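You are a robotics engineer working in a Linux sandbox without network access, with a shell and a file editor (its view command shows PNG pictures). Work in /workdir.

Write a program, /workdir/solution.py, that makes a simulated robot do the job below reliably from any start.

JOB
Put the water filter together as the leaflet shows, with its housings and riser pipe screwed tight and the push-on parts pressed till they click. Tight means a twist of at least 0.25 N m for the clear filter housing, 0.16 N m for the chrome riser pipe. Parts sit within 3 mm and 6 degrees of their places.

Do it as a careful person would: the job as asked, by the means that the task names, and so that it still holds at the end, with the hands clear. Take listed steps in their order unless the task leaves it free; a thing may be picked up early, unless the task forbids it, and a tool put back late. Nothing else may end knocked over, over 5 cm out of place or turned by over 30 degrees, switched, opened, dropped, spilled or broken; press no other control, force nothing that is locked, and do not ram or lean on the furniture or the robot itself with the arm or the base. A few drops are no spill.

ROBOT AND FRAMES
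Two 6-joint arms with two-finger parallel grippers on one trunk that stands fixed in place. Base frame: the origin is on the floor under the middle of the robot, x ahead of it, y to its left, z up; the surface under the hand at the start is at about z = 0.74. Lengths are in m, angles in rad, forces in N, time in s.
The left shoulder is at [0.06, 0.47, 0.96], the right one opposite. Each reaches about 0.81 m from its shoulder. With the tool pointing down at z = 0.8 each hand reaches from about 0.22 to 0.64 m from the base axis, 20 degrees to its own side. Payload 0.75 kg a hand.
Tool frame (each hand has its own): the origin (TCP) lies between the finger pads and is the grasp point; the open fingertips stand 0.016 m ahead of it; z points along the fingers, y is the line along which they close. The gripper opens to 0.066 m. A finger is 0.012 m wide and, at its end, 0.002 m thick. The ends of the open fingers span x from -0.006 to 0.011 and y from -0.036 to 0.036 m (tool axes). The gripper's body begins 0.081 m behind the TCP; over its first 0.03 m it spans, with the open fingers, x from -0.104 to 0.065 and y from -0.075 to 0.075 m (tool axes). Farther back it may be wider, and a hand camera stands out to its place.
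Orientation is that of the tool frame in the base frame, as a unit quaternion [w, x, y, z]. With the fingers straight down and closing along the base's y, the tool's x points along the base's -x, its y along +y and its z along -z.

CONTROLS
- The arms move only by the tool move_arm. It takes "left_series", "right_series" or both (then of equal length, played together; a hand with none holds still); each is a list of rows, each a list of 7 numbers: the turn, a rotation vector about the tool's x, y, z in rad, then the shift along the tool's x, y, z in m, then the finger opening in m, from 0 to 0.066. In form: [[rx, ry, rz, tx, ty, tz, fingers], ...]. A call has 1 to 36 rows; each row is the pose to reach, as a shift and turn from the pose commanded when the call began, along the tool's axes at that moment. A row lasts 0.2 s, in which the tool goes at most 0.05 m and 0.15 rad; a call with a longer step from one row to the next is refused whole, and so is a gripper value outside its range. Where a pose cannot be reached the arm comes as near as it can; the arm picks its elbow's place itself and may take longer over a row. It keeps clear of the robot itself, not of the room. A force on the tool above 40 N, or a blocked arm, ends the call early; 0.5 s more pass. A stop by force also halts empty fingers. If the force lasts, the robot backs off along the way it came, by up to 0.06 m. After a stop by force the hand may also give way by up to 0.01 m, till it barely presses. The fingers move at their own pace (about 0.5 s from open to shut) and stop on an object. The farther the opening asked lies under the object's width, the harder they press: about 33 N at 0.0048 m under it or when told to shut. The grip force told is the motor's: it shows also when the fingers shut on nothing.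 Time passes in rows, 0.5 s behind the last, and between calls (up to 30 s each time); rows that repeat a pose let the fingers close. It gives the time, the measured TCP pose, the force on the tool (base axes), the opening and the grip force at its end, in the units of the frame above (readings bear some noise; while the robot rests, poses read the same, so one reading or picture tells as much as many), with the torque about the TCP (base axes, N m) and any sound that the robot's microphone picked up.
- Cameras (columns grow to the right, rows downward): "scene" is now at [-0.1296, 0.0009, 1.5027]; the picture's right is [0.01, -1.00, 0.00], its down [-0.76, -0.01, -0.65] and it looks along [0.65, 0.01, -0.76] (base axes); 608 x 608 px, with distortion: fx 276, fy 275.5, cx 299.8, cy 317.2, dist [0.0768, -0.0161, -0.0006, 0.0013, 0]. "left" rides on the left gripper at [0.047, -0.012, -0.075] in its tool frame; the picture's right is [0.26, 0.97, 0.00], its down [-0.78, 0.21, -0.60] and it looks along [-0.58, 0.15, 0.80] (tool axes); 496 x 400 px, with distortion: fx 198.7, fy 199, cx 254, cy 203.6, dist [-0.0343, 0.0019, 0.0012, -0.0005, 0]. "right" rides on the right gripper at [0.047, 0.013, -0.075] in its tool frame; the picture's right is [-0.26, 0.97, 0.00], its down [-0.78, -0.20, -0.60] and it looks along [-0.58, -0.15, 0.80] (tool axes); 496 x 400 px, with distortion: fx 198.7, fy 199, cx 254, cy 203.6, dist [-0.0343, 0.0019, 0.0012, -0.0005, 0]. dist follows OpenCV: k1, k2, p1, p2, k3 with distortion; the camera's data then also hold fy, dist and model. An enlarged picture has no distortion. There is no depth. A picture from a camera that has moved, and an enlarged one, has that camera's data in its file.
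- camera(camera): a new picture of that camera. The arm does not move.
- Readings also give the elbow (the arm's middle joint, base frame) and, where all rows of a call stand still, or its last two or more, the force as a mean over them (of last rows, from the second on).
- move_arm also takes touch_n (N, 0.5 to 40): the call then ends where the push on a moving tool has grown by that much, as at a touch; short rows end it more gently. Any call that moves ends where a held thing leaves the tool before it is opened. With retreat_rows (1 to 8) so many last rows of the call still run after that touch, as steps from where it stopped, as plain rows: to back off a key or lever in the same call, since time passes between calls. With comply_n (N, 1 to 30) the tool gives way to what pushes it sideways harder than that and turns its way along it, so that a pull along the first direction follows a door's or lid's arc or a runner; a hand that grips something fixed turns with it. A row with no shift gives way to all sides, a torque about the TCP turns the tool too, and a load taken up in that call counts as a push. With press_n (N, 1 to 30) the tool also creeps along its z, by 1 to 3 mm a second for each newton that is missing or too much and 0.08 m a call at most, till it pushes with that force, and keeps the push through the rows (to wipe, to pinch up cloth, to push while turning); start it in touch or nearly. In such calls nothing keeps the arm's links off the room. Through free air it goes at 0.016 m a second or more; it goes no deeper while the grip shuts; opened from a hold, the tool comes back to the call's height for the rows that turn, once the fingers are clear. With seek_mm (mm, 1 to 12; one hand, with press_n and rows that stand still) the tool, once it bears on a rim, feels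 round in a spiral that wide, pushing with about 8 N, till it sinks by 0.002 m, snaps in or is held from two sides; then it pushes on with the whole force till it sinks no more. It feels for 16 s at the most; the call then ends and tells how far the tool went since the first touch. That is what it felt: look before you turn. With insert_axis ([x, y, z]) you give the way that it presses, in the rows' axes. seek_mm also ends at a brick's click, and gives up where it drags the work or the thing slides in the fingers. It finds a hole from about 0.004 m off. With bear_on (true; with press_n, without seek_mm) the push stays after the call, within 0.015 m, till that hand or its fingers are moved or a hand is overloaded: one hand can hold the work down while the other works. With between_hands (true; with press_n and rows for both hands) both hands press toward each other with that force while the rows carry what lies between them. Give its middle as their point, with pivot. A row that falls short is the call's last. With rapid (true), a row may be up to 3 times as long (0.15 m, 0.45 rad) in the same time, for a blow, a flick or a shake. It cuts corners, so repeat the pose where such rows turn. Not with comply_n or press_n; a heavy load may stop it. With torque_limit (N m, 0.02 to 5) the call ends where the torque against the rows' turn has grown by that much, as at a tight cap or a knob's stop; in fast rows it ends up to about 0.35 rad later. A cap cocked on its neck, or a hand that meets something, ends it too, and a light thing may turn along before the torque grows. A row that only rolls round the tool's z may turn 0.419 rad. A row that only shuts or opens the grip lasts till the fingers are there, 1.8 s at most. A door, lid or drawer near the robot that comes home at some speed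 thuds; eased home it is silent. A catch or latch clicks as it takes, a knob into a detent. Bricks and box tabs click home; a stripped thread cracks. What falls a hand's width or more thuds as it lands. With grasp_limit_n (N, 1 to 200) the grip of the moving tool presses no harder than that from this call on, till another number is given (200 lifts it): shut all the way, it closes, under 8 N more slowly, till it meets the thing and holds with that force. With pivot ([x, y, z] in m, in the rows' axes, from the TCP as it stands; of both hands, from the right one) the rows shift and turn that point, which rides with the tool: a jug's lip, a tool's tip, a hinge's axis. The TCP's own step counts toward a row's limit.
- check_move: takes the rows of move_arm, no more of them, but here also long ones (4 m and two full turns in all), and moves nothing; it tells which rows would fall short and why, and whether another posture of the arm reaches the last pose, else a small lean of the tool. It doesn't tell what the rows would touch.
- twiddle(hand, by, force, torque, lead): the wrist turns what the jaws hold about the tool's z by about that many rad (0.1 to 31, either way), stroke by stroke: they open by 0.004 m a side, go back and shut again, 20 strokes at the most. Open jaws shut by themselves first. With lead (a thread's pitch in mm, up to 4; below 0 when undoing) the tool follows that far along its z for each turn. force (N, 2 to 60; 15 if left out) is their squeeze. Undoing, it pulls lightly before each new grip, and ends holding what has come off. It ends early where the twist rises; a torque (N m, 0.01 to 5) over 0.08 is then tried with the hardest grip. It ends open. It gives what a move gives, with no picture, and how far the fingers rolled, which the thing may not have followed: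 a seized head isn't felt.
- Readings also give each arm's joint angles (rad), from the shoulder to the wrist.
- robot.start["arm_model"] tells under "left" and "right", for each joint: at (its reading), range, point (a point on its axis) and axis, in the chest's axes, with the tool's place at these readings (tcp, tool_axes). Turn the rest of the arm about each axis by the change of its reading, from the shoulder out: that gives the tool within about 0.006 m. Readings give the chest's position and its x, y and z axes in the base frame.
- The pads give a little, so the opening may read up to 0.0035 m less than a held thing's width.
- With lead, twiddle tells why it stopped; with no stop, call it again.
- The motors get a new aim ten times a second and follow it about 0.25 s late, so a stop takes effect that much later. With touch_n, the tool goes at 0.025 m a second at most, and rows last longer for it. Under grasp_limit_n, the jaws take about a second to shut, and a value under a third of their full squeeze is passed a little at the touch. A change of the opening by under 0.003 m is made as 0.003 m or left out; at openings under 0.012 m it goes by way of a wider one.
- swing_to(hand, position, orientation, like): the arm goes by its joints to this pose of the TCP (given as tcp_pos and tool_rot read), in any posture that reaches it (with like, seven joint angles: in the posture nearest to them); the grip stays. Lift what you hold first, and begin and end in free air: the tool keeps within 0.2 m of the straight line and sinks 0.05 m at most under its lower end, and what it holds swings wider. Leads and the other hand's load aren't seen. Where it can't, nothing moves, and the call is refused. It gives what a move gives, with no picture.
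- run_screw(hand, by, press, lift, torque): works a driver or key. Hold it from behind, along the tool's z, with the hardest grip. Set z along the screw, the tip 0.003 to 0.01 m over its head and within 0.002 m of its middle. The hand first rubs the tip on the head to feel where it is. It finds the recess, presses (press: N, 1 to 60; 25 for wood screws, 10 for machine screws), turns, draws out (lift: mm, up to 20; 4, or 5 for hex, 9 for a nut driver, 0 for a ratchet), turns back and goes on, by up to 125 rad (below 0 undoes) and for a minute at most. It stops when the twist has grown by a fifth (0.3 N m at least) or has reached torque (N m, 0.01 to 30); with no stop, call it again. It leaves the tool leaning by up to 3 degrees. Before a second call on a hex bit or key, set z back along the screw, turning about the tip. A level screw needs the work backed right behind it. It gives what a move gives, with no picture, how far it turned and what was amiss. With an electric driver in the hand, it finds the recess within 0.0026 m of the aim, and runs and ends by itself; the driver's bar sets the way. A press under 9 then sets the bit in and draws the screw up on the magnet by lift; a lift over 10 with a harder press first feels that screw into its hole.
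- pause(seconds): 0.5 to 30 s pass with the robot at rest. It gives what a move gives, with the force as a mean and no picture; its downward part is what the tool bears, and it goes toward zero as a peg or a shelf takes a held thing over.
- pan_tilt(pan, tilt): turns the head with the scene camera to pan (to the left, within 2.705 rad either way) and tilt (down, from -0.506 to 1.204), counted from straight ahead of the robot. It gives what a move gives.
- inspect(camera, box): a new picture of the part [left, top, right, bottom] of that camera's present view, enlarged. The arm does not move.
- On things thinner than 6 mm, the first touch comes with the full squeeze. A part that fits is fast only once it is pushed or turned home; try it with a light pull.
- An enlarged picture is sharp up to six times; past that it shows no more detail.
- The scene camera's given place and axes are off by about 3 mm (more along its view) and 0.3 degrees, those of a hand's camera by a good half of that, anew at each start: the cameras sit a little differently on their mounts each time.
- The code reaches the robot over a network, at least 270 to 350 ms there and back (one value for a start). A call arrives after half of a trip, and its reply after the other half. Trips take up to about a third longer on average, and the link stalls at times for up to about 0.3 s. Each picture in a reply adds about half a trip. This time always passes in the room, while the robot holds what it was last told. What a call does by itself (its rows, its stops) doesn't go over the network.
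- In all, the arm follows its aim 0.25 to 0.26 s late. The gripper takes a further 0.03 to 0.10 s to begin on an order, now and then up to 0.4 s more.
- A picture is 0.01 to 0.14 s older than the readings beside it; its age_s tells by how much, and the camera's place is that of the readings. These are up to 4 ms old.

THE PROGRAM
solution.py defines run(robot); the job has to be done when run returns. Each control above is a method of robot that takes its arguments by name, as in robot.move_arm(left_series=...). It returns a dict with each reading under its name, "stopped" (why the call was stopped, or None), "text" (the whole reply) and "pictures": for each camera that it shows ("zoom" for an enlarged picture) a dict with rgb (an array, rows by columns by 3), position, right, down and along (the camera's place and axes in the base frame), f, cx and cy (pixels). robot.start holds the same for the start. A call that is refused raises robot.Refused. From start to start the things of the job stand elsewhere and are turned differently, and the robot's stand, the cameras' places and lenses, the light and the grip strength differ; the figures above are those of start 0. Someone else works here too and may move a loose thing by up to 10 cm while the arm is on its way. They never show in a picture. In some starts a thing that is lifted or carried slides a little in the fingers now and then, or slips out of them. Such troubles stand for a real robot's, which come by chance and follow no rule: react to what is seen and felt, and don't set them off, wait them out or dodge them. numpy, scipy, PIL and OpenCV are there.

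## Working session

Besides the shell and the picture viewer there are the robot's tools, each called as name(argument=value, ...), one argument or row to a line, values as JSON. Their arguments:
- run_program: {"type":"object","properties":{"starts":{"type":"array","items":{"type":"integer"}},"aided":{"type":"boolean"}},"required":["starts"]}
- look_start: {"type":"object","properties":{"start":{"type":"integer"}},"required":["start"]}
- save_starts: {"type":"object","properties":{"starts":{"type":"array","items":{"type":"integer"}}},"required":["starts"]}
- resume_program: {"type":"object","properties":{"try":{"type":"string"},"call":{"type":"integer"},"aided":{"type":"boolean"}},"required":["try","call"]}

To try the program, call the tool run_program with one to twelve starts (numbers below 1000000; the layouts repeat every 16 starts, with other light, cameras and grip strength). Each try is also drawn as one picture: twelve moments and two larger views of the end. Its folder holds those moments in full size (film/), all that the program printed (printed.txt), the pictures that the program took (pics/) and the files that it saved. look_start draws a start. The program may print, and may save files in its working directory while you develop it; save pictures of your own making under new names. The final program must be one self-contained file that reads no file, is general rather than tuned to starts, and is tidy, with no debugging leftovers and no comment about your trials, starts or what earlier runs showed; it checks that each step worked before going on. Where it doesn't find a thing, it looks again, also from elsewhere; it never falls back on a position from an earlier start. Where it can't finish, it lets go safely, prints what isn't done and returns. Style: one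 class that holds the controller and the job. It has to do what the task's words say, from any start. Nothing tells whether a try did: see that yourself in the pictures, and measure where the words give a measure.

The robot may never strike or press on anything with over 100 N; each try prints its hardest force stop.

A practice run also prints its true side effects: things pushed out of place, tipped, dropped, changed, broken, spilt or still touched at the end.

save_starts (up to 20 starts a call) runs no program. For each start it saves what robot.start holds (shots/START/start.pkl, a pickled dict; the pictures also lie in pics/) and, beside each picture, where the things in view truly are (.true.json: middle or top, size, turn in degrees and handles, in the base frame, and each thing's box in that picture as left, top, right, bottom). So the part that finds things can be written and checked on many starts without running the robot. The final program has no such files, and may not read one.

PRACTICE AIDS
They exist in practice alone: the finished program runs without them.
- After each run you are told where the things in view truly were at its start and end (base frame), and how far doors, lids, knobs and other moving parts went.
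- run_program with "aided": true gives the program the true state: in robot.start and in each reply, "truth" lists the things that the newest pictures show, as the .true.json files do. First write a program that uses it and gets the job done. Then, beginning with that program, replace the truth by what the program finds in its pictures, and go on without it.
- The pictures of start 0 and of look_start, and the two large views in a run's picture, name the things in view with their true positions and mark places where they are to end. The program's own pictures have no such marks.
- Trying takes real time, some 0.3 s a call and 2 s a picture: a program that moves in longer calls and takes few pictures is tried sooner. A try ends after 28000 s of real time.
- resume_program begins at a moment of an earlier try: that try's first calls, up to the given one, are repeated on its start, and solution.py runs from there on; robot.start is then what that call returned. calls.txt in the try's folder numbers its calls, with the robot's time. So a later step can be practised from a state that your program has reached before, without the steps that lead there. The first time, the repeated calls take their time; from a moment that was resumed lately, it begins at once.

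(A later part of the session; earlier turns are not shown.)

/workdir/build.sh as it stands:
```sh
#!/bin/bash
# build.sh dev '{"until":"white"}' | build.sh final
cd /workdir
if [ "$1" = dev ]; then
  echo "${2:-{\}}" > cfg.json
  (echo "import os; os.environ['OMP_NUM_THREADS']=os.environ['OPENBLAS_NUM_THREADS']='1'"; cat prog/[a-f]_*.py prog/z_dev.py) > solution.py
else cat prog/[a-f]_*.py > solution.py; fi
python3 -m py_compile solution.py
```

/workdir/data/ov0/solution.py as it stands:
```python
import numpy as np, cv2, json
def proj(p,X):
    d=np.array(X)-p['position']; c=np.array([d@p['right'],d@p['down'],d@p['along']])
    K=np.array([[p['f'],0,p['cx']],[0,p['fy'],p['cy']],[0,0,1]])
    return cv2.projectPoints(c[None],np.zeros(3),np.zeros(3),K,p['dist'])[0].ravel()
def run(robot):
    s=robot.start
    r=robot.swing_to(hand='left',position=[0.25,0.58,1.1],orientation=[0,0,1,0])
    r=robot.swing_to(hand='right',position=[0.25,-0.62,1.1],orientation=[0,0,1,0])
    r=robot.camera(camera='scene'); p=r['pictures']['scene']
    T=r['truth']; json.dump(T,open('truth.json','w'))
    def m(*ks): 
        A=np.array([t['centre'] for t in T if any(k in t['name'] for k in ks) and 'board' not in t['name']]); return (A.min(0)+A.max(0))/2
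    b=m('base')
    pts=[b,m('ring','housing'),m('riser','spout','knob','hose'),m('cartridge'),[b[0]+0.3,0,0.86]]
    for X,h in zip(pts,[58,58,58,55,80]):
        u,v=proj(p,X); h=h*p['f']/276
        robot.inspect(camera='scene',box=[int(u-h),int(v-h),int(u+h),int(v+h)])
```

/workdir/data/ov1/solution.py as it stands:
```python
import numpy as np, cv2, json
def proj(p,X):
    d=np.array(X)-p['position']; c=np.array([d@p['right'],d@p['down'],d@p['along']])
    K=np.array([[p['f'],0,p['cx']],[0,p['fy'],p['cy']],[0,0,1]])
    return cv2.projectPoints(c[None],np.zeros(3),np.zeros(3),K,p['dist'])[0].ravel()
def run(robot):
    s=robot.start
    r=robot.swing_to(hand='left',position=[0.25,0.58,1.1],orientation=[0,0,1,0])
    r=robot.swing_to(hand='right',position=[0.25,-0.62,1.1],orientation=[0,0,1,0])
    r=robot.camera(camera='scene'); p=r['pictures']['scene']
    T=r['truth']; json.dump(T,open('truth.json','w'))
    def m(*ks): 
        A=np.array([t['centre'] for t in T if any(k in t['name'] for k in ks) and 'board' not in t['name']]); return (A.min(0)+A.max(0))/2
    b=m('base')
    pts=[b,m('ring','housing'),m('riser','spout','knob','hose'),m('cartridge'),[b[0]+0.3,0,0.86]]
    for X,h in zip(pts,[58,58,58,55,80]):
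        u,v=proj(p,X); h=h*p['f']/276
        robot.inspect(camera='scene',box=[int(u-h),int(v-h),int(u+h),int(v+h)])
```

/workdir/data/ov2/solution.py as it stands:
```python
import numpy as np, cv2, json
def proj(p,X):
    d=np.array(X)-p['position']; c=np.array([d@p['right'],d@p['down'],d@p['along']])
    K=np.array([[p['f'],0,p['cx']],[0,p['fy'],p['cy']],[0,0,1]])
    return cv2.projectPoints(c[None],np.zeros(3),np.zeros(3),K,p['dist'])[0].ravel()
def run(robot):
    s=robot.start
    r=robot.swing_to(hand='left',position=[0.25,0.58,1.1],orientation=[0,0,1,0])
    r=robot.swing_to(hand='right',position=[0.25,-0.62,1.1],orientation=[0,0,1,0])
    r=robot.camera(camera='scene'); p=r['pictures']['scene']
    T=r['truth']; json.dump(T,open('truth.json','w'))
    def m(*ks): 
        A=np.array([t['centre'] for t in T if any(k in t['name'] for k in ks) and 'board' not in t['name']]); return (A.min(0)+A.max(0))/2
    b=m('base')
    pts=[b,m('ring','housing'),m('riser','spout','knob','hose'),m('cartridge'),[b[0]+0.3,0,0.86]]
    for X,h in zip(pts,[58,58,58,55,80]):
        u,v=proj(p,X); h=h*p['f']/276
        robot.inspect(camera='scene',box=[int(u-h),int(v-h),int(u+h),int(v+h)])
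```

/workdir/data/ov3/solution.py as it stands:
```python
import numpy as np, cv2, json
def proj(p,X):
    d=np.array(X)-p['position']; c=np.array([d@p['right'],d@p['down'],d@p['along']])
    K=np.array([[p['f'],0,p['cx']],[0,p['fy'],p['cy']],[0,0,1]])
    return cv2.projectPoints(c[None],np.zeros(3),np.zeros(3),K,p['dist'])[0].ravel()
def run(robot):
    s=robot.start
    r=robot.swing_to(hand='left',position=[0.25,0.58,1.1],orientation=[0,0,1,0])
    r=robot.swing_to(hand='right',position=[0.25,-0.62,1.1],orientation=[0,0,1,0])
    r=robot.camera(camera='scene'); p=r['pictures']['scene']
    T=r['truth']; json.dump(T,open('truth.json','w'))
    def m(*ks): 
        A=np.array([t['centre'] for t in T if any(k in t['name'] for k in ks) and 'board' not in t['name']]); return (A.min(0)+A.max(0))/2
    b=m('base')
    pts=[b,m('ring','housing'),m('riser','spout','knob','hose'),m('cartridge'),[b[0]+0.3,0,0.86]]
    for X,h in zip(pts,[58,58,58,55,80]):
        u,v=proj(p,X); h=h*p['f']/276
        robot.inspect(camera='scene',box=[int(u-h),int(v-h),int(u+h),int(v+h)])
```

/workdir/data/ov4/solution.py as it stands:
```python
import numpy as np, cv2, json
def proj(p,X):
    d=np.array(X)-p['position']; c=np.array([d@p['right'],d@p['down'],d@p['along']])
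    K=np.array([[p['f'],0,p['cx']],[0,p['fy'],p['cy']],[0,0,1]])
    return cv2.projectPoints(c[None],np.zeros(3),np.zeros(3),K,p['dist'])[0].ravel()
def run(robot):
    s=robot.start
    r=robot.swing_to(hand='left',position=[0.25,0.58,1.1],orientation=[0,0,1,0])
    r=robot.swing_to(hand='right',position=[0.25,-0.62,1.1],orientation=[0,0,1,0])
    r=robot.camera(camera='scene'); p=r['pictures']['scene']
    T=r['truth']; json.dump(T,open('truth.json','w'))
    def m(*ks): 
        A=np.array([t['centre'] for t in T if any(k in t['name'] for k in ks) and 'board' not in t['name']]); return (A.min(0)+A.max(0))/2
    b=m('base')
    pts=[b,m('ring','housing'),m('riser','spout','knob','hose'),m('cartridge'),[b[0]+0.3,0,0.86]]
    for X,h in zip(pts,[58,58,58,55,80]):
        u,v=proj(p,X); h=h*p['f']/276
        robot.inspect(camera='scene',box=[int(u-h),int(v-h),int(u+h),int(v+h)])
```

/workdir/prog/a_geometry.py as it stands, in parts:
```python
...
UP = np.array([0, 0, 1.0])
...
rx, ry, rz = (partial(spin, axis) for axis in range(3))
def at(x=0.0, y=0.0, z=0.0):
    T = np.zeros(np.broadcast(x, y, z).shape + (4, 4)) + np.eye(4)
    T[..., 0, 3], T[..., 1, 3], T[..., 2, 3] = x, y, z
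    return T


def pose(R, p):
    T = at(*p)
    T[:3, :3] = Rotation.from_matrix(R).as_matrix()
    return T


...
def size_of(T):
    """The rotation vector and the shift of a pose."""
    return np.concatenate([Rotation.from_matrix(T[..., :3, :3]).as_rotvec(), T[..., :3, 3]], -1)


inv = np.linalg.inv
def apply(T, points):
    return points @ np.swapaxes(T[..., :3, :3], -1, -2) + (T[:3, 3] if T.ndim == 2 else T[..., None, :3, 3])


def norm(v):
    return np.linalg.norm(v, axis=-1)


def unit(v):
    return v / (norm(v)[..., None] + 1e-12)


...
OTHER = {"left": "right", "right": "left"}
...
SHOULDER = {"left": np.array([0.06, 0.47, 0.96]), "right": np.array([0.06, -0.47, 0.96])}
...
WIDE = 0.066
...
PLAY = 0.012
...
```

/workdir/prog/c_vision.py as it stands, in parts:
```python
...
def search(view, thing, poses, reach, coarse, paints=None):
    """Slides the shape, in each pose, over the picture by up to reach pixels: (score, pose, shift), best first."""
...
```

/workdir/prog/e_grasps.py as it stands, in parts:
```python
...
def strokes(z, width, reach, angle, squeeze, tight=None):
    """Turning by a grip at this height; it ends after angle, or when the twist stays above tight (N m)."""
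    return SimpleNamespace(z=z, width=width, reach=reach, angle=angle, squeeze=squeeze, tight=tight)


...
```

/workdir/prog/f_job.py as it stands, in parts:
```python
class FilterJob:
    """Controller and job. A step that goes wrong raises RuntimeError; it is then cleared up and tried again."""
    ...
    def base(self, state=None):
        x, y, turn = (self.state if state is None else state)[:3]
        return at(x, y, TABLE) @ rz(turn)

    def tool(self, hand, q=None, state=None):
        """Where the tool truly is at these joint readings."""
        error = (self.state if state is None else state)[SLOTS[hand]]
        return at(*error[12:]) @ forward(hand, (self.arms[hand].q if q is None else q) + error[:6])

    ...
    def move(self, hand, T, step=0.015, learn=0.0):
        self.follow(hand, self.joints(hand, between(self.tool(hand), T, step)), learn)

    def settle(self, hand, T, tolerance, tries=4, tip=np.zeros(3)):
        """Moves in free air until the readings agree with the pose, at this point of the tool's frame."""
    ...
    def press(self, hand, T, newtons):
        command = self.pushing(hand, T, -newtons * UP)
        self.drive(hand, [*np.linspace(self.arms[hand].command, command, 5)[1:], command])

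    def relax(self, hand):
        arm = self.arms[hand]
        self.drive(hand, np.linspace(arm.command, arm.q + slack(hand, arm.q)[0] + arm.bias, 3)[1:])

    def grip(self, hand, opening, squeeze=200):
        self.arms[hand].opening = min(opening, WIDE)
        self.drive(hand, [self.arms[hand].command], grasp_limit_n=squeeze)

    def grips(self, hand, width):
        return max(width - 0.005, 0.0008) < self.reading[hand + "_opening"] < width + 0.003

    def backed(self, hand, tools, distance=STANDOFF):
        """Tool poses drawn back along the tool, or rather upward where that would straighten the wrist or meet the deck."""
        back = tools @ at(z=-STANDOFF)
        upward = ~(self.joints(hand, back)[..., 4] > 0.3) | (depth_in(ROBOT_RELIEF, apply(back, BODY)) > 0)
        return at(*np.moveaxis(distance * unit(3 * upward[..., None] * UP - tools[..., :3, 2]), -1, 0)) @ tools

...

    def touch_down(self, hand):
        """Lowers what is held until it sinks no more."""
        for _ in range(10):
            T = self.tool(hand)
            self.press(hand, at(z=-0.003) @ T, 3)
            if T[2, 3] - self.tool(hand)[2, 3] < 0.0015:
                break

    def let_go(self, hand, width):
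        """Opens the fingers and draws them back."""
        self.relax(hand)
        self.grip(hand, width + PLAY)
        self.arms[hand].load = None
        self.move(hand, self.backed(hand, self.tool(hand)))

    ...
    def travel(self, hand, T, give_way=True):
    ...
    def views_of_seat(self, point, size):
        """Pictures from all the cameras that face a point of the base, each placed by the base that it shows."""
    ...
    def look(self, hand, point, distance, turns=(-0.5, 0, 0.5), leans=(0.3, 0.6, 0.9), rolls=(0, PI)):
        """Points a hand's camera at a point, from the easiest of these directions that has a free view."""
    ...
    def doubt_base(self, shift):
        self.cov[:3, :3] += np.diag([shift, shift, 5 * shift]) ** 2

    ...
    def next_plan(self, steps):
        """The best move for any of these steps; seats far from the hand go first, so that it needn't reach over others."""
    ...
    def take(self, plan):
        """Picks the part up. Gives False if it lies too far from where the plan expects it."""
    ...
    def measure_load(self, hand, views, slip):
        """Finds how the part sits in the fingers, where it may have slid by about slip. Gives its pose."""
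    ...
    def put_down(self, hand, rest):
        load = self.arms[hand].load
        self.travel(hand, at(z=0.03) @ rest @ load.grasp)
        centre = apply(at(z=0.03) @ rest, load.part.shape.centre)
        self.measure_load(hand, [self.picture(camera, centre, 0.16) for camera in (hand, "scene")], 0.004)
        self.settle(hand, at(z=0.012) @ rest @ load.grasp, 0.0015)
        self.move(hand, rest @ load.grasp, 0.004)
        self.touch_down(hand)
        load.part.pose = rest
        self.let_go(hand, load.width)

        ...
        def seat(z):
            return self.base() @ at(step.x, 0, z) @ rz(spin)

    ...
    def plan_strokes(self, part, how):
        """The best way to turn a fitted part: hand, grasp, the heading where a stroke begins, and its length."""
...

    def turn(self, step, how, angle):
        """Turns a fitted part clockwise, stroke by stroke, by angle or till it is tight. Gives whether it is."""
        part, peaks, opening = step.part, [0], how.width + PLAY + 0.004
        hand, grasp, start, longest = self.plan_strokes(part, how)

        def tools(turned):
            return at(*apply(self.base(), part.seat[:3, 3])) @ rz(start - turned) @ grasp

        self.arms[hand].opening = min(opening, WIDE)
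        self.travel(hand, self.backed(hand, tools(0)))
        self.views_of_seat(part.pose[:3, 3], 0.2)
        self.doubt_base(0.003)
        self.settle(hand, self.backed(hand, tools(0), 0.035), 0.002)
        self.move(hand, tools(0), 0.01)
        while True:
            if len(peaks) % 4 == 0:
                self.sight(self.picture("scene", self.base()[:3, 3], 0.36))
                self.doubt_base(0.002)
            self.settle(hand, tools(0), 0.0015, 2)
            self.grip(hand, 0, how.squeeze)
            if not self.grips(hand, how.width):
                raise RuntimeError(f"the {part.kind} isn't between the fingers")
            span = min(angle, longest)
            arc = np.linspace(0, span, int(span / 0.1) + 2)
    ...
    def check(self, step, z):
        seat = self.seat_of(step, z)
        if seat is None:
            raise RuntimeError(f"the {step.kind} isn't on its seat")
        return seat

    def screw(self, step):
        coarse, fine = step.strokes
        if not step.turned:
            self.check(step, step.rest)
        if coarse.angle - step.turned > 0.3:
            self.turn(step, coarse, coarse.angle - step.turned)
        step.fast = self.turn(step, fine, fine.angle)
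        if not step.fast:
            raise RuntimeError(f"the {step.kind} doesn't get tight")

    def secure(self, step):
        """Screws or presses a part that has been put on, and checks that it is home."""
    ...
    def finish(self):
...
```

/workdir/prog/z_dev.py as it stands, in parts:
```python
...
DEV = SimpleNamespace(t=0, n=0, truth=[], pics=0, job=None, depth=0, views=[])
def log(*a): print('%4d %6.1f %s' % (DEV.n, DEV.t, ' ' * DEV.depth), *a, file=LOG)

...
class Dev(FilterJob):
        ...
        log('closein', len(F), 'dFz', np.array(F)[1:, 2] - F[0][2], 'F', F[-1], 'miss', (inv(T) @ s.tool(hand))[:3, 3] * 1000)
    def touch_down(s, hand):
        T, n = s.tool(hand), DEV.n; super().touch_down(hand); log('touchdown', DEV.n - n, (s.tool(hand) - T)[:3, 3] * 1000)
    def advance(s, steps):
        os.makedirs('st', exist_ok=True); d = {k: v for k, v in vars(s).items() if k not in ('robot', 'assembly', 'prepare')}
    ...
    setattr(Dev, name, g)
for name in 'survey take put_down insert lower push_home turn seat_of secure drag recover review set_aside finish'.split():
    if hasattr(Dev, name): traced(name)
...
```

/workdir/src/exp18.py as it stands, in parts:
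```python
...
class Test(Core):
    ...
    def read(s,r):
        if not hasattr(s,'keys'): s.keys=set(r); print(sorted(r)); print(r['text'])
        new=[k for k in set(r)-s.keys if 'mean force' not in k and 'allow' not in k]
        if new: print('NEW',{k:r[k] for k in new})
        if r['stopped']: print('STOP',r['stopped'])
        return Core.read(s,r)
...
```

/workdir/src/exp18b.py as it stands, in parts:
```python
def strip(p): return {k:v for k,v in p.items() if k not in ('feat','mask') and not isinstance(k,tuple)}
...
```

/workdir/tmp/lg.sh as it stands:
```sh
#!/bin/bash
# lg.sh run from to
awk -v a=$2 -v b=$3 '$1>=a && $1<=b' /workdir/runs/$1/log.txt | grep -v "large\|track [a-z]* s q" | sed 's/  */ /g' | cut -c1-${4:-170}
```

```bash
cd /workdir && for d in runs/04[17]_* runs/05[13]_*; do echo -n "${d#runs/}:$(grep -c 'HEARD snap' $d/log.txt) "; done; echo; python - <<'E'
import glob,re,numpy as np
from collections import Counter
C=Counter(); S=[]; TD=[]; Z={'housing':[], 'riser':[]}
for d in sorted(glob.glob('runs/053_*')):
    k=''
    for l in open(d+'/log.txt'):
        w=l.split()
        if len(w)<3: continue
        if w[2]=='PLAN': k=w[3]
        if w[2]=='closein':
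            C[w[3]]+=1
            if w[3]!='4': S.append(d[-2:]+' '+k+' '+re.sub(' +',' ',l.strip())[-75:])
        if w[2]=='touchdown': TD.append('%s:%s:%s'%(k[:3],w[3],re.findall(r'-?\d+\.\d*',l)[-1]))
print(C); print('\n'.join(S)); print(*TD)
for d in sorted(glob.glob('runs/04[17]_*')+glob.glob('runs/05[13]_*')):
    L=open(d+'/log.txt').read().split('\n')
    for i,l in enumerate(L):
        m=re.search(r'seat_of (housing 0.0425|riser 0.036)',l)
        if m:
            t=[a for a in L[i+1:i+6] if ' track ' in a]
            if t: Z[m.group(1).split()[0]].append(float(re.findall(r'\[([^\]]*)\]',t[0])[1].split()[2]))
for k in Z: v=sorted(Z[k]); print(k,len(v),v[:5],v[-3:])
E
tmp/lg.sh 053_start75 995 1008 170; tmp/lg.sh 053_start68 905 995 130 | grep -v sight | head -24
```

```text
041_start10:3 041_start11:3 041_start12:3 041_start13:3 041_start14:3 041_start15:3 041_start2:3 041_start3:3 041_start5:3 041_start9:3 047_start32:3 047_start33:3 047_start34:3 047_start36:3 047_start37:3 047_start38:3 047_start39:3 047_start40:3 047_start42:3 047_start45:3 051_start51:3 051_start56:3 051_start58:3 051_start59:3 051_start60:3 051_start61:3 051_start62:3 051_start63:3 051_start66:3 051_start67:1 053_start61:3 053_start64:3 053_start67:0 053_start68:3 053_start70:3 053_start72:3 053_start74:3 053_start75:3 053_start79:3 053_start82:3 
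Counter({'4': 142, '3': 3})
70 spout 76 1532.1 closein 3 dFz [ 0.3 10.8] F [-6.1 -1.1 14.8] miss [-0.9 1.6 -4.1]
82 ring 146 251.8 closein 3 dFz [ 7. 12.7] F [-14.2 7.6 16.9] miss [ 1.5 -1.5 -6.4]
82 spout 6 2047.5 closein 3 dFz [ 0.9 11.6] F [-9.7 -6.1 16.2] miss [-2.9 -0.2 -2.9]
con:1:-1.4 con:2:-4. con:2:-1.8 con:1:-0.8 rin:1:-1.3 hou:1:-0.2 con:2:-1.7 ris:1:-0. spo:1:-1.3 kno:1:-0.2 whi:1:-1.5 hou:1:-0.7 con:1:-0.7 gre:2:-2.4 ris:1:-1.3 spo:1:-0.3 kno:1:0. rin:1:-0. hou:1:-0.1 spo:2:-2.8
housing 118 [-8.2, -1.3, -0.7, -0.2, -0.1] [0.9, 1.1, 1.1]
riser 38 [-1.1, -1.1, -0.6, -0.5, -0.5] [0.9, 0.9, 0.9]
 997 1808.2 track spout slr q0.44 n180 off [ 2 -2 -7] [-0.1 -0.1 -0.8] d=[ 1.3 -2.3 -1. ] tilt 0/0 [137. -26. 125.] t0 y0
 997 1808.2 === ADVANCE knob cpu 100 ([0.474, 0.08, 0.764], -134.0)
 997 1808.2 PLAN knob 0.138 right 0.9 lean0.2d az0.0 z21 spin 2.62 0.1s
 997 1808.2 take 
1000 1816.8 track knob rs q0.68 n40 off [1 0 0] [ 0.5 -0.2 1.2] d=[ 3.5 -1.1 0.3] tilt 0/0 
1005 1825.0 closein 4 dFz [0.7 0.1 0.8] F [2.3 2. 3.7] miss [-0.7 0.3 -0.4]
1006 1826.3 grip 0.0 22.9
1006 1826.3 MISHAP the knob isn't in the fingers
1006 1826.3 recover
 905 1555.6 press 4 dz [ 2.5 -2.4 8.3] F [-20.1 10. 14.4] op 0.0164
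 906 1557.5 press 9 dz [ 2.8 -3.4 8. ] F [-10.8 7.6 19.9] op 0.0164
 912 1561.7 track connector slr q0.40 n70 off [127 56 0] [-0.1 0.3 0.2] d=[ 0.2 -0.5 -0.8] tilt 8/10 [-136. 1. 72.] t10 y-113
 916 1565.6 track connector slr q0.41 n71 off [7 6 0] [-0.1 0.2 0.3] d=[ 0.2 -0.4 -0.8] tilt 0/1 [-137. 1. 73.] t1 y-113
 918 1570.7 lower left connector 
 920 1574.2 press 4 dz [ 1.7 -1.3 7.9] F [-17.6 10.7 14.7] op 0.0164
 921 1576.1 press 9 dz [ 2.1 -2. 8. ] F [-15.9 9.9 19. ] op 0.0164
 927 1580.1 track connector slr q0.42 n71 off [72 33 1] [-0. 0.1 0.2] d=[ 0.1 -0.2 -0.7] tilt 4/6 [-136. -1. 73.] t6 y-111
 933 1586.5 track connector slr q0.42 n71 off [0 0 0] [-0.1 -0.2 -0.2] d=[-0. -0.4 -0.3] tilt 0/1 [-134. -1. 72.] t1 y-111
 935 1591.6 lower left connector 
 937 1595.2 press 4 dz [ 1.6 -1.1 7.9] F [-19.6 11. 16.2] op 0.0164
 938 1597.0 press 9 dz [ 2. -2.7 7.4] F [-14.3 8.2 18.4] op 0.0164
 944 1601.0 track connector slr q0.42 n72 off [94 36 1] [-0.1 0.2 0.6] d=[-0.3 -1.6 -0.1] tilt 5/7 [-137. -2. 73.] t7 y-109
 948 1604.9 track connector slr q0.43 n74 off [11 3 0] [-0.1 0.3 -0.2] d=[-0.5 -1.2 -0. ] tilt 0/1 [-138. -1. 74.] t1 y-109
 953 1613.8 lower left connector 
 955 1617.4 press 4 dz [ 1.3 -1.2 6.9] F [-13. 7.6 17.6] op 0.0164
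 956 1619.2 press 9 dz [ 1.6 -1.3 7. ] F [-10.4 6.9 22.6] op 0.0164
 962 1623.2 track connector slr q0.43 n73 off [38 14 0] [-0.1 -0. 0.4] d=[ 0.1 -0.6 -0.3] tilt 2/3 [-137. -1. 74.] t3 y-109
 965 1623.2 track connector slr q0.43 n73 off [ 3 -1 0] [ 0.1 0. -0.1] d=[ 0.1 -1.4 0.2] tilt 2/3 [-137. -2. 74.] t3 y-109
 968 1632.2 lower left connector 
 970 1636.0 press 4 dz [ 7.6 3.1 15.7] F [-14.7 7.6 24.7] op 0.0164
 971 1637.9 press 9 dz [ 7.4 2.5 14.8] F [-13.7 7.3 28.9] op 0.0164
 977 1642.1 track connector slr q0.40 n72 off [-5 0 0] [ 0.1 -0.2 -0.2] d=[ 0.7 -1.3 -0.7] tilt 0/1 [-137. -3. 72.] t1 y-109
 979 1647.2 lower left connector 
```

```bash
cd /workdir && python - <<'E'
import glob,re,numpy as np
from collections import Counter,defaultdict
N=defaultdict(list); M=defaultdict(list)
for d in sorted(glob.glob('runs/047_*')+glob.glob('runs/05[13]_*')):
    cur=None; L=open(d+'/log.txt').read().split('\n'); base=None
    for i,l in enumerate(L):
        w=l.split()
        if len(w)<3: continue
        if w[2]=='===':
            m=re.search(r'\(\[([^\]]*)\], (-?[\d.]+)\)',l)
            if m: base=np.array(eval(m.group(1)))[:2],np.radians(float(m.group(2)))
        if w[2]=='PLAN': x=float(w[4]); ds=w[7]
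        if w[2]=='insert': cur=[d[5:],w[3],ds,[]]; N[w[4]].append(cur); kind=w[4]
        if w[2]=='lower' and kind!='ring':
            p=[a for a in L[i+1:i+4] if ' press ' in a]
            if not p: continue
            v=np.array(re.findall(r'\[([^\]]*)\]',p[0])[0].split(),float); seat=base[0]+x*np.array([np.cos(base[1]),np.sin(base[1])]); r=seat-[.06,.47 if w[3]=='left' else -.47]; R=np.linalg.norm(r); r/=R
            cur[3].append((v[:2]@r,v[:2]@[-r[1],r[0]],v[2])); cur.append(R)
for k in N:
    if k=='ring': continue
    print(k,sorted(Counter(len(c[3]) for c in N[k]).items()),'radial first %.1f+-%.1f'%(np.mean([c[3][0][0] for c in N[k] if c[3]]),np.std([c[3][0][0] for c in N[k] if c[3]])))
for k in ('connector','spout','knob','riser'):
  for c in N[k]:
    if len(c[3])>2: print(k[:4],*c[:3],'R%.2f'%c[4],' '.join('(%.1f %.1f %.0f)'%a for a in c[3]))
E
tmp/lg.sh 053_start75 1007 1030 150 | grep knob | head -5
```

```text
white [(1, 30)] radial first 0.3+-0.4
black [(1, 30)] radial first 0.5+-0.5
green [(1, 30)] radial first 0.5+-0.5
housing [(0, 1), (1, 87), (2, 1)] radial first 0.4+-0.6
connector [(1, 15), (2, 8), (3, 1), (4, 3), (5, 2), (7, 2)] radial first 1.8+-1.3
riser [(1, 24), (2, 3), (5, 1)] radial first 0.7+-0.8
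spout [(1, 27), (2, 1)] radial first 0.6+-0.6
knob [(1, 26), (2, 2)] radial first 0.8+-0.4
conn 047_start34 right lean1.0u R0.63 (1.8 -0.0 8) (1.4 -0.0 8) (1.7 0.9 8) (1.3 0.4 8) (1.3 0.7 8)
conn 047_start34 right lean0.8u R0.63 (2.3 0.5 11) (2.4 1.5 11) (2.8 1.9 11) (1.9 1.1 10) (0.6 0.2 2)
conn 047_start40 right lean0.8u R0.65 (5.4 -1.3 10) (3.1 -0.1 8) (1.2 -0.4 7) (1.0 -0.1 1)
conn 051_start59 left lean0.8u R0.59 (1.2 0.3 8) (2.0 1.6 10) (0.6 0.5 8) (0.4 -0.2 0)
conn 051_start61 right lean0.8u R0.64 (2.3 0.6 8) (1.8 -0.5 8) (1.6 0.0 8)
conn 053_start68 left lean0.8u R0.68 (3.4 -0.5 8) (2.1 -0.1 8) (1.9 0.0 8) (1.8 -0.2 7) (4.5 6.9 16) (5.0 7.0 14) (5.0 6.9 16)
conn 053_start68 left lean0.8u R0.68 (2.5 -0.2 8) (2.1 -0.2 8) (2.3 0.7 8) (2.1 -0.5 8)
conn 053_start72 right lean1.0d R0.65 (2.0 -0.5 9) (2.1 -0.5 8) (3.1 -0.9 9) (2.8 -1.0 9) (1.8 -0.8 8) (3.1 -1.2 10) (1.2 -0.3 -0)
rise 047_start37 right lean0.8u R0.61 (0.7 0.8 6) (2.4 0.8 5) (1.2 -0.2 5) (3.1 0.4 7) (0.1 0.1 2)
1022 1851.0 locate knob sr 3.10 d=[ 3.7 0.5 -0.6] tilt 0/0
1022 1851.0 === ADVANCE knob cpu 104 ([0.474, 0.08, 0.764], -134.0)
1022 1851.0 PLAN knob 0.138 right 0.9 lean0.2d az0.5 z21 spin 2.09 0.1s
1025 1854.6 track knob rs q0.66 n40 off [ 6 -2 0] [-0. -0.9 0.6] d=[ 3.7 -0.5 -0.1] tilt 0/0 
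```

```bash
cd /workdir && python3 - <<'E'
def rep(f,a,b):
    s=open(f).read(); assert s.count(a)==1,(f,a,s.count(a)); open(f,'w').write(s.replace(a,b))
F='prog/f_job.py'
rep(F,'''    def touch_down(self, hand):
        """Lowers what is held until it sinks no more."""
        for _ in range(10):
            T = self.tool(hand)
            self.press(hand, at(z=-0.003) @ T, 3)
            if T[2, 3] - self.tool(hand)[2, 3] < 0.0015:
                break
''','''    def creep(self, hand, rise):
        """Moves up or down with a light force, by about rise or till the tool gets no farther. Gives how far it got."""
        T, way, gone, gained = self.tool(hand), np.sign(rise), 0.0, np.inf
        while gone < abs(rise) and gained > 0.0015:
            self.press(hand, at(z=way * (gone + 0.003)) @ T, -3 * way)
            gained = way * (self.tool(hand) - T)[2, 3] - gone
            gone += gained
        return gone
''')
rep(F,'        self.touch_down(hand)\n','        self.creep(hand, -0.03)\n')
rep(F,'''    def turn(self, step, how, angle):
        """Turns a fitted part clockwise, stroke by stroke, by angle or till it is tight. Gives whether it is."""
        part, peaks, opening = step.part, [0], how.width + PLAY + 0.004
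        hand, grasp, start, longest = self.plan_strokes(part, how)

        def tools(turned):
            return at(*apply(self.base(), part.seat[:3, 3])) @ rz(start - turned) @ grasp

        self.arms[hand].opening = min(opening, WIDE)
        self.travel(hand, self.backed(hand, tools(0)))
        self.views_of_seat(part.pose[:3, 3], 0.2)
        self.doubt_base(0.003)
        self.settle(hand, self.backed(hand, tools(0), 0.035), 0.002)
        self.move(hand, tools(0), 0.01)
        while True:
''','''    def reach_round(self, part, how):
        """Puts open fingers round a fitted part. Gives the hand, its pose for each angle turned, and a stroke's length."""
        hand, grasp, start, longest = self.plan_strokes(part, how)

        def tools(turned):
            return at(*apply(self.base(), part.seat[:3, 3])) @ rz(start - turned) @ grasp

        self.arms[hand].opening = min(how.width + PLAY + 0.004, WIDE)
        self.travel(hand, self.backed(hand, tools(0)))
        self.views_of_seat(part.pose[:3, 3], 0.2)
        self.doubt_base(0.003)
        self.settle(hand, self.backed(hand, tools(0), 0.035), 0.002)
        self.move(hand, tools(0), 0.01)
        return hand, tools, longest

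    def rethread(self, step):
        """Tries a threaded part with a light pull. One that has dropped past its thread comes up, and is set on anew."""
        part, how, depth = step.part, step.strokes[0], step.rest - step.seat
        part.seat[2, 3] = step.seat
        hand, tools, _ = self.reach_round(part, how)
        self.settle(hand, tools(0), 0.001, 3)
        self.grip(hand, 0)
        gripped = self.tool(hand)
        if self.grips(hand, how.width) and self.creep(hand, depth + 0.001) > 0.6 * depth:
            self.press(hand, at(z=depth) @ gripped, 3)
            step.turned = 0
        part.seat[2, 3] = step.seat if step.turned else step.rest
        self.let_go(hand, how.width)

    def turn(self, step, how, angle):
        """Turns a fitted part clockwise, stroke by stroke, by angle or till it is tight. Gives whether it is."""
        part, peaks = step.part, [0]
        hand, tools, longest = self.reach_round(part, how)
        opening = self.arms[hand].opening
        while True:
''')
rep(F,'''        if not step.turned:
            self.check(step, step.rest)
        if coarse''','''        if not step.turned and self.check(step, step.rest)[2, 3] < step.rest - 0.004:
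            self.rethread(step)
        if coarse''')
rep(F,'''        if not step.fast:
            raise RuntimeError(f"the {step.kind} doesn't get tight")''','''        if not step.fast:
            self.rethread(step)
            raise RuntimeError(f"the {step.kind} doesn't get tight")''')
rep('prog/z_dev.py','''    def touch_down(s, hand):
        T, n = s.tool(hand), DEV.n; super().touch_down(hand); log('touchdown', DEV.n - n, (s.tool(hand) - T)[:3, 3] * 1000)
''','''    def creep(s, hand, rise):
        T, n = s.tool(hand), DEV.n; r = super().creep(hand, rise); log('creep', DEV.n - n, (s.tool(hand) - T)[:3, 3] * 1000, 'F', np.array(s.reading[hand + '_ft_force'])); return r
''')
rep('prog/z_dev.py',"'survey take put_down","'rethread survey take put_down")
E
cat > tmp/e37.py <<'E'
def experiment(s):
    step = [t for t in s.steps[2] if t.part][0]
    step.turned = 0; s.secure(step); log('done', step.done)
    s.built_in.remove(step.part); s.rethread(step); log('after pull on tight one: turned', step.turned); s.check(step, step.seat)
    s.finish()
E
./build.sh dev '{"resume":"/workdir/runs/053_start67/st/0465.pkl","exp":"/workdir/tmp/e37.py"}'; grep -n "def turn" -A6 prog/z_dev.py | cut -c1-200; sed -n 464,466p runs/053_start67/calls.txt
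```

```text
100:    def turn(s, step, how, angle):
101-        DEV.tw = []; a = bearing(step.part.seat[:3, 0]); z = step.part.seat[2, 3]
102-        try: return super().turn(step, how, angle)
103-        finally: log('turned', step.kind, 'dz %.1f' % ((z - step.part.seat[2, 3]) * 1000), 'twist', *DEV.tw)
104-    def press(s, hand, T, newtons):
105-        super().press(hand, T, newtons); log('press', newtons, 'dz', (s.tool(hand)[:3, 3] - T[:3, 3]) * 1000, 'F', np.array(s.reading[hand + '_ft_force']), 'op', s.reading[hand + '_opening'])
106-    def grip(s, hand, opening, squeeze=200):
464 791.0 s inspect
465 791.9 s inspect
466 798.6 s move_arm
```

resume_program(
  try="053_start67",
  call=465,
  aided=true,
)

```text
start 67: the program ran to its end; ended at 1062 s after 142 calls; force stops 0; side effects: none; picture: runs/054_start67/film.png
truly, at the start (base frame, m): white filter base middle [0.57, -0.076, 0.764], turned 25.0 degrees; red seal ring middle [0.496, 0.364, 0.757], turned 78.0 degrees; white sediment cartridge middle [0.674, -0.414, 0.788], turned -72.0 degrees; red seal ring middle [0.479, 0.287, 0.757], turned 78.0 degrees; black carbon cartridge middle [0.811, -0.38, 0.78], turned -66.0 degrees; red seal ring middle [0.463, 0.211, 0.757], turned 78.0 degrees; green mineral cartridge middle [0.665, -0.345, 0.788], turned 172.0 degrees; clear filter housing middle [0.608, 0.352, 0.776], turned -76.0 degrees; clear filter housing middle [0.606, 0.26, 0.793], turned 78.0 degrees; clear filter housing middle [0.565, 0.195, 0.774], turned 15.0 degrees; chrome riser pipe middle [0.51, -0.252, 0.759], turned 135.0 degrees; chrome swivel spout middle [0.431, -0.435, 0.758], turned -137.0 degrees; blue tap knob middle [0.48, -0.32, 0.756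], turned 158.0 degrees; orange hose connector middle [0.605, -0.361, 0.757], turned 47.0 degrees; green housing board middle [0.548, 0.272, 0.747], turned -102.0 degrees
truly, at the end (base frame, m): white filter base middle [0.512, -0.01, 0.764], turned 55.0 degrees; white sediment cartridge middle [0.467, -0.074, 0.81], turned -16.0 degrees; red seal ring middle [0.512, -0.011, 0.772], turned 7.0 degrees; black carbon cartridge middle [0.511, -0.01, 0.81], turned -56.0 degrees; red seal ring middle [0.557, 0.054, 0.772], turned 39.0 degrees; green mineral cartridge middle [0.556, 0.055, 0.81], turned -100.0 degrees; clear filter housing middle [0.467, -0.074, 0.819], turned 20.0 degrees; clear filter housing middle [0.607, 0.26, 0.793], turned 78.0 degrees; clear filter housing middle [0.566, 0.193, 0.774], turned -56.0 degrees; chrome riser pipe middle [0.511, -0.252, 0.759], turned 98.0 degrees; chrome swivel spout middle [0.431, -0.435, 0.758], turned -137.0 degrees; blue tap knob middle [0.48, -0.32, 0.756], turned 158.0 degrees; orange hose connector middle [0.607, -0.363, 0.757], turned -41.0 degrees
Not fitted: housing, housing, connector, riser, spout, knob.
```

```bash
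cd /workdir && cp bak/solution_050.py solution.py; tmp/lg.sh 054_start67 460 700 190 | grep -v sight; ls runs/053_start68/st | tail -8; grep -n "ADVANCE connector\|PLAN conn\|insert left conn" runs/053_start68/log.txt | cut -c1-120
```

```text
 466 0.0 secure housing
 466 0.0 seat_of housing 0.0425
 467 0.0 rethread housing
 467 0.0 strokes right lean0.2d az0.0 z63 1.4
 474 807.1 resync right [ 0. 3.7 -7.7 -1.4 5.9 2.9]
 477 811.3 grip 0.0492 33.4
 478 813.2 press -3.0 dz [-0.3 -0.1 1.5] F [ 1.1 0.6 -6.2] op 0.0493
 479 815.0 press -3.0 dz [-0.6 -0.3 1.6] F [ 1.9 1.5 -6.5] op 0.0493
 480 816.9 press -3.0 dz [0.4 0.5 3.3] F [ 3.6 3.4 -5.7] op 0.0493
 480 816.9 creep 3 [ 0.4 0.5 15.4] F [ 3.6 3.4 -5.7]
 481 818.8 press 3 dz [-0.8 -0.7 -1.8] F [-8.8 -6.8 3.1] op 0.0493
 484 823.1 turn housing 17.8
 484 823.1 strokes right lean0.2d az0.0 z63 1.4
 490 831.1 grip 0.0495 18.4
 557 986.9 turned housing dz 8.5 twist |0.04| |-0.02| |-0.03| |0.01| |-0.03| |-0.06| |-0.09| |-0.08| |-0.07| |-0.05| |-0.07| |-0.03| |0.03|
 557 986.9 turn housing 9
 557 986.9 strokes right lean0.2d az0.0 z63 1.4
 563 996.6 grip 0.0498 23.2
 589 1033.6 turned housing dz 0.5 twist |0.00| -0.05 -0.05 -0.01 -0.11 -0.01 0.0 0.02 |-0.09| 0.6 |-0.07| 0.84 |-0.01| 0.65
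 589 1033.6 seat_of housing 0.0335
 591 1033.6 track housing sr q0.50 n170 off [0 0 0] [-0.1 -0.1 1.2] d=[ 0.2 -0. 1.2] tilt 0/0 [-78. 0. 79.] t0 y-35
 591 1033.6 done True
 591 1033.6 rethread housing
 591 1033.6 strokes right lean0.2d az0.0 z63 1.0
 600 1048.3 grip 0.0493 32.9
 601 1050.2 press -3.0 dz [-0.2 -0.1 -2.8] F [ 3.5 3.6 -10. ] op 0.0493
 601 1050.2 creep 1 [-0.2 -0.1 0.2] F [ 3.5 3.6 -10. ]
 604 1054.7 after pull on tight one: turned 19.799999999999994
 604 1054.7 seat_of housing 0.0335
 606 1054.7 track housing sr q0.50 n166 off [-2 0 0] [-0. -0.1 0.8] d=[0.2 0. 0.8] tilt 0/0 [-78. 0. 79.] t0 y-35
 606 1054.7 finish
 607 1061.8 END cpu 8 mem 142 undone ['housing', 'housing', 'connector', 'riser', 'spout', 'knob']
0570.pkl
0720.pkl
0857.pkl
0881.pkl
1018.pkl
1093.pkl
1265.pkl
1301.pkl
208: 857 1458.5  === ADVANCE connector cpu 76 ([0.507, 0.001, 0.764], -143.0)
209: 857 1458.5  PLAN connector -0.136 right 5.3 lean1.0d az0.0 z28 spin 0.00 rest 1.1s
219: 881 1507.2  === ADVANCE connector cpu 78 ([0.507, 0.001, 0.764], -143.0)
220: 881 1507.2  PLAN connector -0.136 left 1.6 lean0.8u az0.0 z26 spin 1.31  0.1s
225: 892 1531.6  insert left connector 1.3089969389957474
275:1018 1705.1  === ADVANCE connector cpu 95 ([0.508, 0.0, 0.764], -144.0)
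276:1018 1705.1  PLAN connector -0.136 left 1.6 lean0.8u az0.0 z26 spin 1.31  0.1s
281:1028 1730.3  insert left connector 1.3089969389957474
```

```bash
cd /workdir; cat > tmp/e38.py <<'E'
def experiment(s):
    steps = s.steps[3]; p = FilterJob.next_plan(s, steps); s.take(p); hand, step, spin = p.hand, p.step, p.spin
    load = s.arms[hand].load; res = {}; DEV.quiet = 1
    def seat(z): return s.base() @ at(step.x, 0, z) @ rz(spin)
    def hover(z, tol, tries, b=np.zeros(3)): FilterJob.settle(s, hand, at(*b) @ seat(z) @ load.grasp, tol, tries, inv(load.grasp)[:3, 3])
    def miss():
        m = ((s.tool(hand) @ inv(load.grasp)) - seat(step.rest))[:3, 3] * 1000; return np.array([m @ r, m @ np.cross(UP, r), m[2]])
    s.look(OTHER[hand], seat(step.stops[-1])[:3, 3], 0.36, leans=(0.7, 1.0)); s.travel(hand, seat(step.stops[0] + 0.018) @ load.grasp)
    r = unit((seat(0)[:3, 3] - SHOULDER[hand]) * [1, 1, 0]); z = step.stops[-1] + .007
    for n in range(48):
        m = 'ABCD'[n % 4]
        for k in range(3):
            hover(z, .002, 2); views, before = s.views_of_seat(seat(z)[:3, 3], .2), load.grasp
            s.measure_load(hand, views, .002 if k == 0 else .001); change = size_of(before @ inv(load.grasp))
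            if k == 0: tilt = np.degrees(norm(change[:2]))
            if norm(change[3:]) < .001 and norm(change[:2]) < .03: break
            hover(z, .002, 2)
        b = -r * {'A': 0, 'B': .0008, 'C': .0016, 'D': 0}[m]
        hover(step.stops[-1] + .003, .0009, 5, b); out = [miss()]
        if m == 'D':
            s.move(hand, seat(step.stops[-1] - .002) @ load.grasp, .003); out.append(miss())
            for a in range(6):
                if miss()[2] < 4.5: break
                d = .0012 * apply(rz(a * 2.4), -r); s.move(hand, at(*d) @ seat(step.stops[-1] - .005) @ load.grasp, .003); out.append(miss())
        s.move(hand, at(*b) @ seat(step.rest) @ load.grasp, .003); out.append(miss())
        if miss()[2] > 3: FilterJob.press(s, hand, at(*b) @ seat(step.seat) @ load.grasp, 4); out.append(miss())
        ok = miss()[2] < 3.5; res.setdefault(m, []).append(int(ok)); log('TRY', m, int(ok), 'prev tilt %.0f' % tilt, *out)
        s.relax(hand); s.doubt_base(.0007); s.move(hand, at(z=max(.008, .014 - miss()[2] / 1000)) @ s.tool(hand), .003)
        if s.snapped: break
    log('RES', res)
E
./build.sh dev '{"resume":"/workdir/runs/053_start68/st/0881.pkl","exp":"/workdir/tmp/e38.py"}'; sed -n 881,882p runs/053_start68/calls.txt; grep -c REFUSED runs/053_start68/log.txt
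```

```text
881 1507.2 s move_arm
882 1514.9 s move_arm
0
```

resume_program(
  try="053_start68",
  call=881,
  aided=true,
)

```text
start 68: the program ran to its end; ended at 2167 s after 509 calls; force stops 0; side effects: filter inlet is still touched; picture: runs/055_start68/film.png
truly, at the start (base frame, m): white filter base middle [0.535, -0.057, 0.764], turned -168.0 degrees; red seal ring middle [0.398, 0.327, 0.757], turned 90.0 degrees; white sediment cartridge middle [0.566, -0.345, 0.788], turned -151.0 degrees; red seal ring middle [0.398, 0.249, 0.757], turned 90.0 degrees; black carbon cartridge middle [0.608, -0.468, 0.788], turned -157.0 degrees; red seal ring middle [0.399, 0.171, 0.757], turned 90.0 degrees; green mineral cartridge middle [0.681, -0.245, 0.78], turned 32.0 degrees; clear filter housing middle [0.528, 0.328, 0.793], turned 90.0 degrees; clear filter housing middle [0.528, 0.25, 0.793], turned 90.0 degrees; clear filter housing middle [0.529, 0.172, 0.793], turned 90.0 degrees; chrome riser pipe middle [0.517, -0.285, 0.761], turned 74.0 degrees; chrome swivel spout middle [0.489, -0.456, 0.757], turned 164.0 degrees; blue tap knob middle [0.372, -0.392, 0.756], turned 168.0 degrees; orange hose connector middle [0.446, -0.384, 0.757], turned -71.0 degrees; beige cartridge board middle [0.49, -0.372, 0.751], turned -92.0 degrees; green housing board middle [0.468, 0.249, 0.747], turned -90.0 degrees
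truly, at the end (base frame, m): white filter base middle [0.506, 0.002, 0.764], turned -143.0 degrees; red seal ring middle [0.569, 0.048, 0.772], turned 43.0 degrees; white sediment cartridge middle [0.569, 0.049, 0.81], turned -39.0 degrees; red seal ring middle [0.506, 0.002, 0.772], turned 9.0 degrees; black carbon cartridge middle [0.506, 0.001, 0.81], turned -166.0 degrees; red seal ring middle [0.445, -0.046, 0.772], turned 65.0 degrees; green mineral cartridge middle [0.444, -0.046, 0.81], turned 9.0 degrees; clear filter housing middle [0.506, 0.002, 0.819], turned 143.0 degrees; clear filter housing middle [0.444, -0.045, 0.819], turned -10.0 degrees; clear filter housing middle [0.569, 0.049, 0.819], turned -28.0 degrees; chrome riser pipe middle [0.515, -0.284, 0.76], turned 149.0 degrees; chrome swivel spout middle [0.489, -0.456, 0.757], turned 164.0 degrees; blue tap knob middle [0.372, -0.392, 0.756], turned 168.0 degrees; orange hose connector middle [0.616, 0.083, 0.811], turned 102.0 degrees; green housing board middle [0.468, 0.251, 0.747], turned -89.0 degrees; water filter leaflet middle [0.855, -0.085, 0.873], turned -94.0 degrees
```

```bash
cd /workdir && cp bak/solution_050.py solution.py; grep "TRY\|RES\|CRASH\|MISHAP" runs/055_start68/log.txt | sed 's/  */ /g; s/\[ /[/g' | cut -d' ' -f4- | sort -s -k2,2 | cut -c1-170; grep RES runs/055_start68/log.txt
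```

```text
B 0 prev tilt 0 [-1. 0.5 12.1] [0.9 -0.2 5.6] [1.3 -0. 5.4]
A 0 prev tilt 0 [0.6 -0.4 11. ] [1.5 -0.1 5.2] [2.1 -0.3 5.1]
A 0 prev tilt 0 [0.2 0.4 12.9] [2.2 -1. 7.2] [3.2 -0.5 7.1]
D 0 prev tilt 0 [-0.5 -0.1 11.8] [0.1 0.6 7.5] [-0.4 0.5 4.6] [0.6 0.4 4.9] [0.1 0.2 4.7] [-0.5 0.4 4.1] [1.6 0.1 5.9] [2.4 -0.1 5.9]
B 1 prev tilt 1 [-0.7 -0.1 11.7] [-0.1 0.2 2.9]
C 1 prev tilt 0 [-1.8 0.4 11.9] [-0.3 -0.3 2.7]
D 1 prev tilt 0 [0.2 0.1 13. ] [0.2 -0.2 7.6] [-0.3 -0.2 4.9] [0.6 0.1 4.2] [0.6 0.2 1. ]
A 1 prev tilt 0 [-0.6 0.1 10.3] [0.4 -0.5 0.7]
C 1 prev tilt 1 [-0.8 -0.1 11.7] [-0.2 0.2 3.2] [-0.1 0.2 -1.9]
D 1 prev tilt 1 [0.3 0.4 12.6] [0.6 -0.4 7.4] [-0.1 -0.7 5.8] [1.2 -0.7 5.7] [0.8 0.5 5.4] [0.8 -0.7 5.2] [0.9 -0.8 5.6] [-0.1 -0.1 3.9] [0.1 0.1 0.6]
A 1 prev tilt 0 [-0.3 0.1 12.8] [0.2 -0.2 2.1]
B 1 prev tilt 0 [0.4 -0. 13.1] [0.3 0.4 2. ]
C 1 prev tilt 0 [-1.8 0. 12. ] [-0.5 0.3 4.1] [0.1 0.1 -1.9]
D 1 prev tilt 1 [0. 0.3 12.7] [0.7 0.3 7.4] [0.2 -0.3 4.4] [-0.4 -0.2 -0.4]
A 1 prev tilt 1 [0.5 0.4 12.3] [0.5 -0. 1.5]
B 1 prev tilt 0 [-1.6 -0.6 12.4] [-0.6 0. 2.6]
C 1 prev tilt 0 [-0.8 -0.2 12.6] [-0.2 0.2 2.6]
D 1 prev tilt 0 [0.2 0.5 12.3] [0.3 -1.6 7.5] [-0.6 -0.5 5.6] [1.4 -0.1 5.9] [1. -0.3 5.5] [0.1 -0.2 4.5] [1.4 -0. 5.7] [0.5 0.2 4.5] [-0.4 0.3 0.9]
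A 1 prev tilt 0 [-1.6 -0.5 10.4] [-0. 0.1 0.9]
B 1 prev tilt 0 [-1.2 0.4 11.3] [-0.1 -0.4 1.6]
C 1 prev tilt 1 [-1.6 -0.2 12.3] [-0.6 -0. 1.4]
D 1 prev tilt 1 [0.4 -0.2 11.6] [-0.6 0. 6. ] [-0.7 0.1 5.5] [-0.2 -0.1 3.6] [0.7 -0.4 1.6]
A 1 prev tilt 0 [0.1 -0.2 13.3] [-0.4 0.3 0.3]
B 1 prev tilt 1 [-0.7 -0. 11.9] [-0.5 -0.2 0.4]
C 1 prev tilt 0 [-1.6 -0.1 10.6] [-0.6 0.1 3.1] [-0.1 0.1 -2.3]
D 1 prev tilt 0 [-0.1 0.3 12.6] [1.1 0.8 8.3] [-0.5 -0.1 3.6] [-0.1 -0.1 -0. ]
A 1 prev tilt 0 [0.2 0.2 10.8] [-0.4 0.2 -0.4]
B 1 prev tilt 0 [-1. -0.4 12.2] [-0.2 0.6 1.5]
C 1 prev tilt 0 [-1.3 -0.1 12.3] [-0.6 0.2 2.3]
D 1 prev tilt 0 [-0.2 1.2 10.4] [0.5 0.2 7.4] [-0.6 0.1 4.4] [-0.1 0.2 0.4]
A 1 prev tilt 1 [0. 0.2 13.6] [-0.1 0.1 0.3]
B 1 prev tilt 1 [-0.2 0.2 12.2] [0.8 -0. 2.8]
C 1 prev tilt 0 [-2.3 0. 11. ] [0.1 0.1 3.5] [-0. -0. -2.3]
D 1 prev tilt 0 [-0.3 0.5 10.8] [-0.2 -0.4 5.7] [0.6 -0.3 6.5] [2. -0.2 6.8] [1. 0.1 5.8] [0. -0.6 4. ] [-0.3 0.3 1.1]
B 1 prev tilt 2 [-0.9 -0.4 10.8] [-0.2 -0.1 2.1]
C 1 prev tilt 0 [-2.6 0.2 10.6] [-0.6 0.4 5.1] [-0. 0.1 -2.5]
D 1 prev tilt 0 [0.5 -0.2 12.7] [1.2 0.1 10. ] [-0.4 -0. 5.1] [0.5 0.1 5.9] [0.4 -0.4 6. ] [0.5 -0.5 5.7] [1.5 -0.1 6.3] [0.6 -0.5 5.5] [-0.2 0. -1.1]
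B 1 prev tilt 1 [-0.3 -0.2 13.2] [0.9 -0.1 2.2]
C 1 prev tilt 0 [-1.4 0.2 12.2] [-0.5 0. 2.7]
TRY A 1 prev tilt 0 [-0.6 -0.2 11.9] [0.2 -0.6 0.3]
TRY A 1 prev tilt 2 [-0.5 -0.6 11.5] [0.5 -0.6 1.1]
TRY A 1 prev tilt 0 [0.1 0.6 11.9] [-0.2 -0.1 -0. ]
TRY B 1 prev tilt 0 [-0.2 -0.3 10.9] [-0. -0.1 2.9]
TRY B 1 prev tilt 0 [-0. -0.9 12.8] [0.5 -0.1 3.7] [0.6 0.1 -1.9]
TRY C 1 prev tilt 0 [-1.2 0.6 12.1] [-0.1 0. 2.8]
TRY C 1 prev tilt 0 [-1.6 0. 11.6] [-0.3 0.1 3.1] [-0.1 0.2 -1.6]
TRY D 1 prev tilt 2 [-0.3 0.1 12.5] [1.7 0.2 8.8] [-0.1 -0.7 5.6] [0.8 0. 4.9] [0.7 -0.3 5.3] [-0.1 -0.7 3.8] [0.7 0. 2. ]
TRY D 1 prev tilt 0 [-1. -0.2 10.3] [0.8 -1.1 8.9] [-0.2 -0.5 5.6] [0.7 0.4 5.1] [0.2 0.8 4.5] [0.1 -0.3 4.8] [0.8 0.3 5.5] [0.7 0.3 5.5] [0.6 0.5 1.6]
{'A': [1, 1, 1, 1, 1, 1, 1, 1, 1, 1, 0, 0], 'B': [1, 1, 1, 0, 1, 1, 1, 1, 1, 1, 1, 1], 'C': [1, 1, 1, 1, 1, 1, 1, 1, 1, 1, 1, 1], 'D': [1, 1, 1, 1, 1, 1, 1, 1, 1, 1, 1, 0
1390 2167.2  RES {'A': [1, 1, 1, 1, 1, 1, 1, 1, 1, 1, 0, 0], 'B': [1, 1, 1, 0, 1, 1, 1, 1, 1, 1, 1, 1], 'C': [1, 1, 1, 1, 1, 1, 1, 1, 1, 1, 1, 1], 'D': [1, 1, 1, 1, 1, 1, 1, 1, 1, 1, 1, 0]}
```

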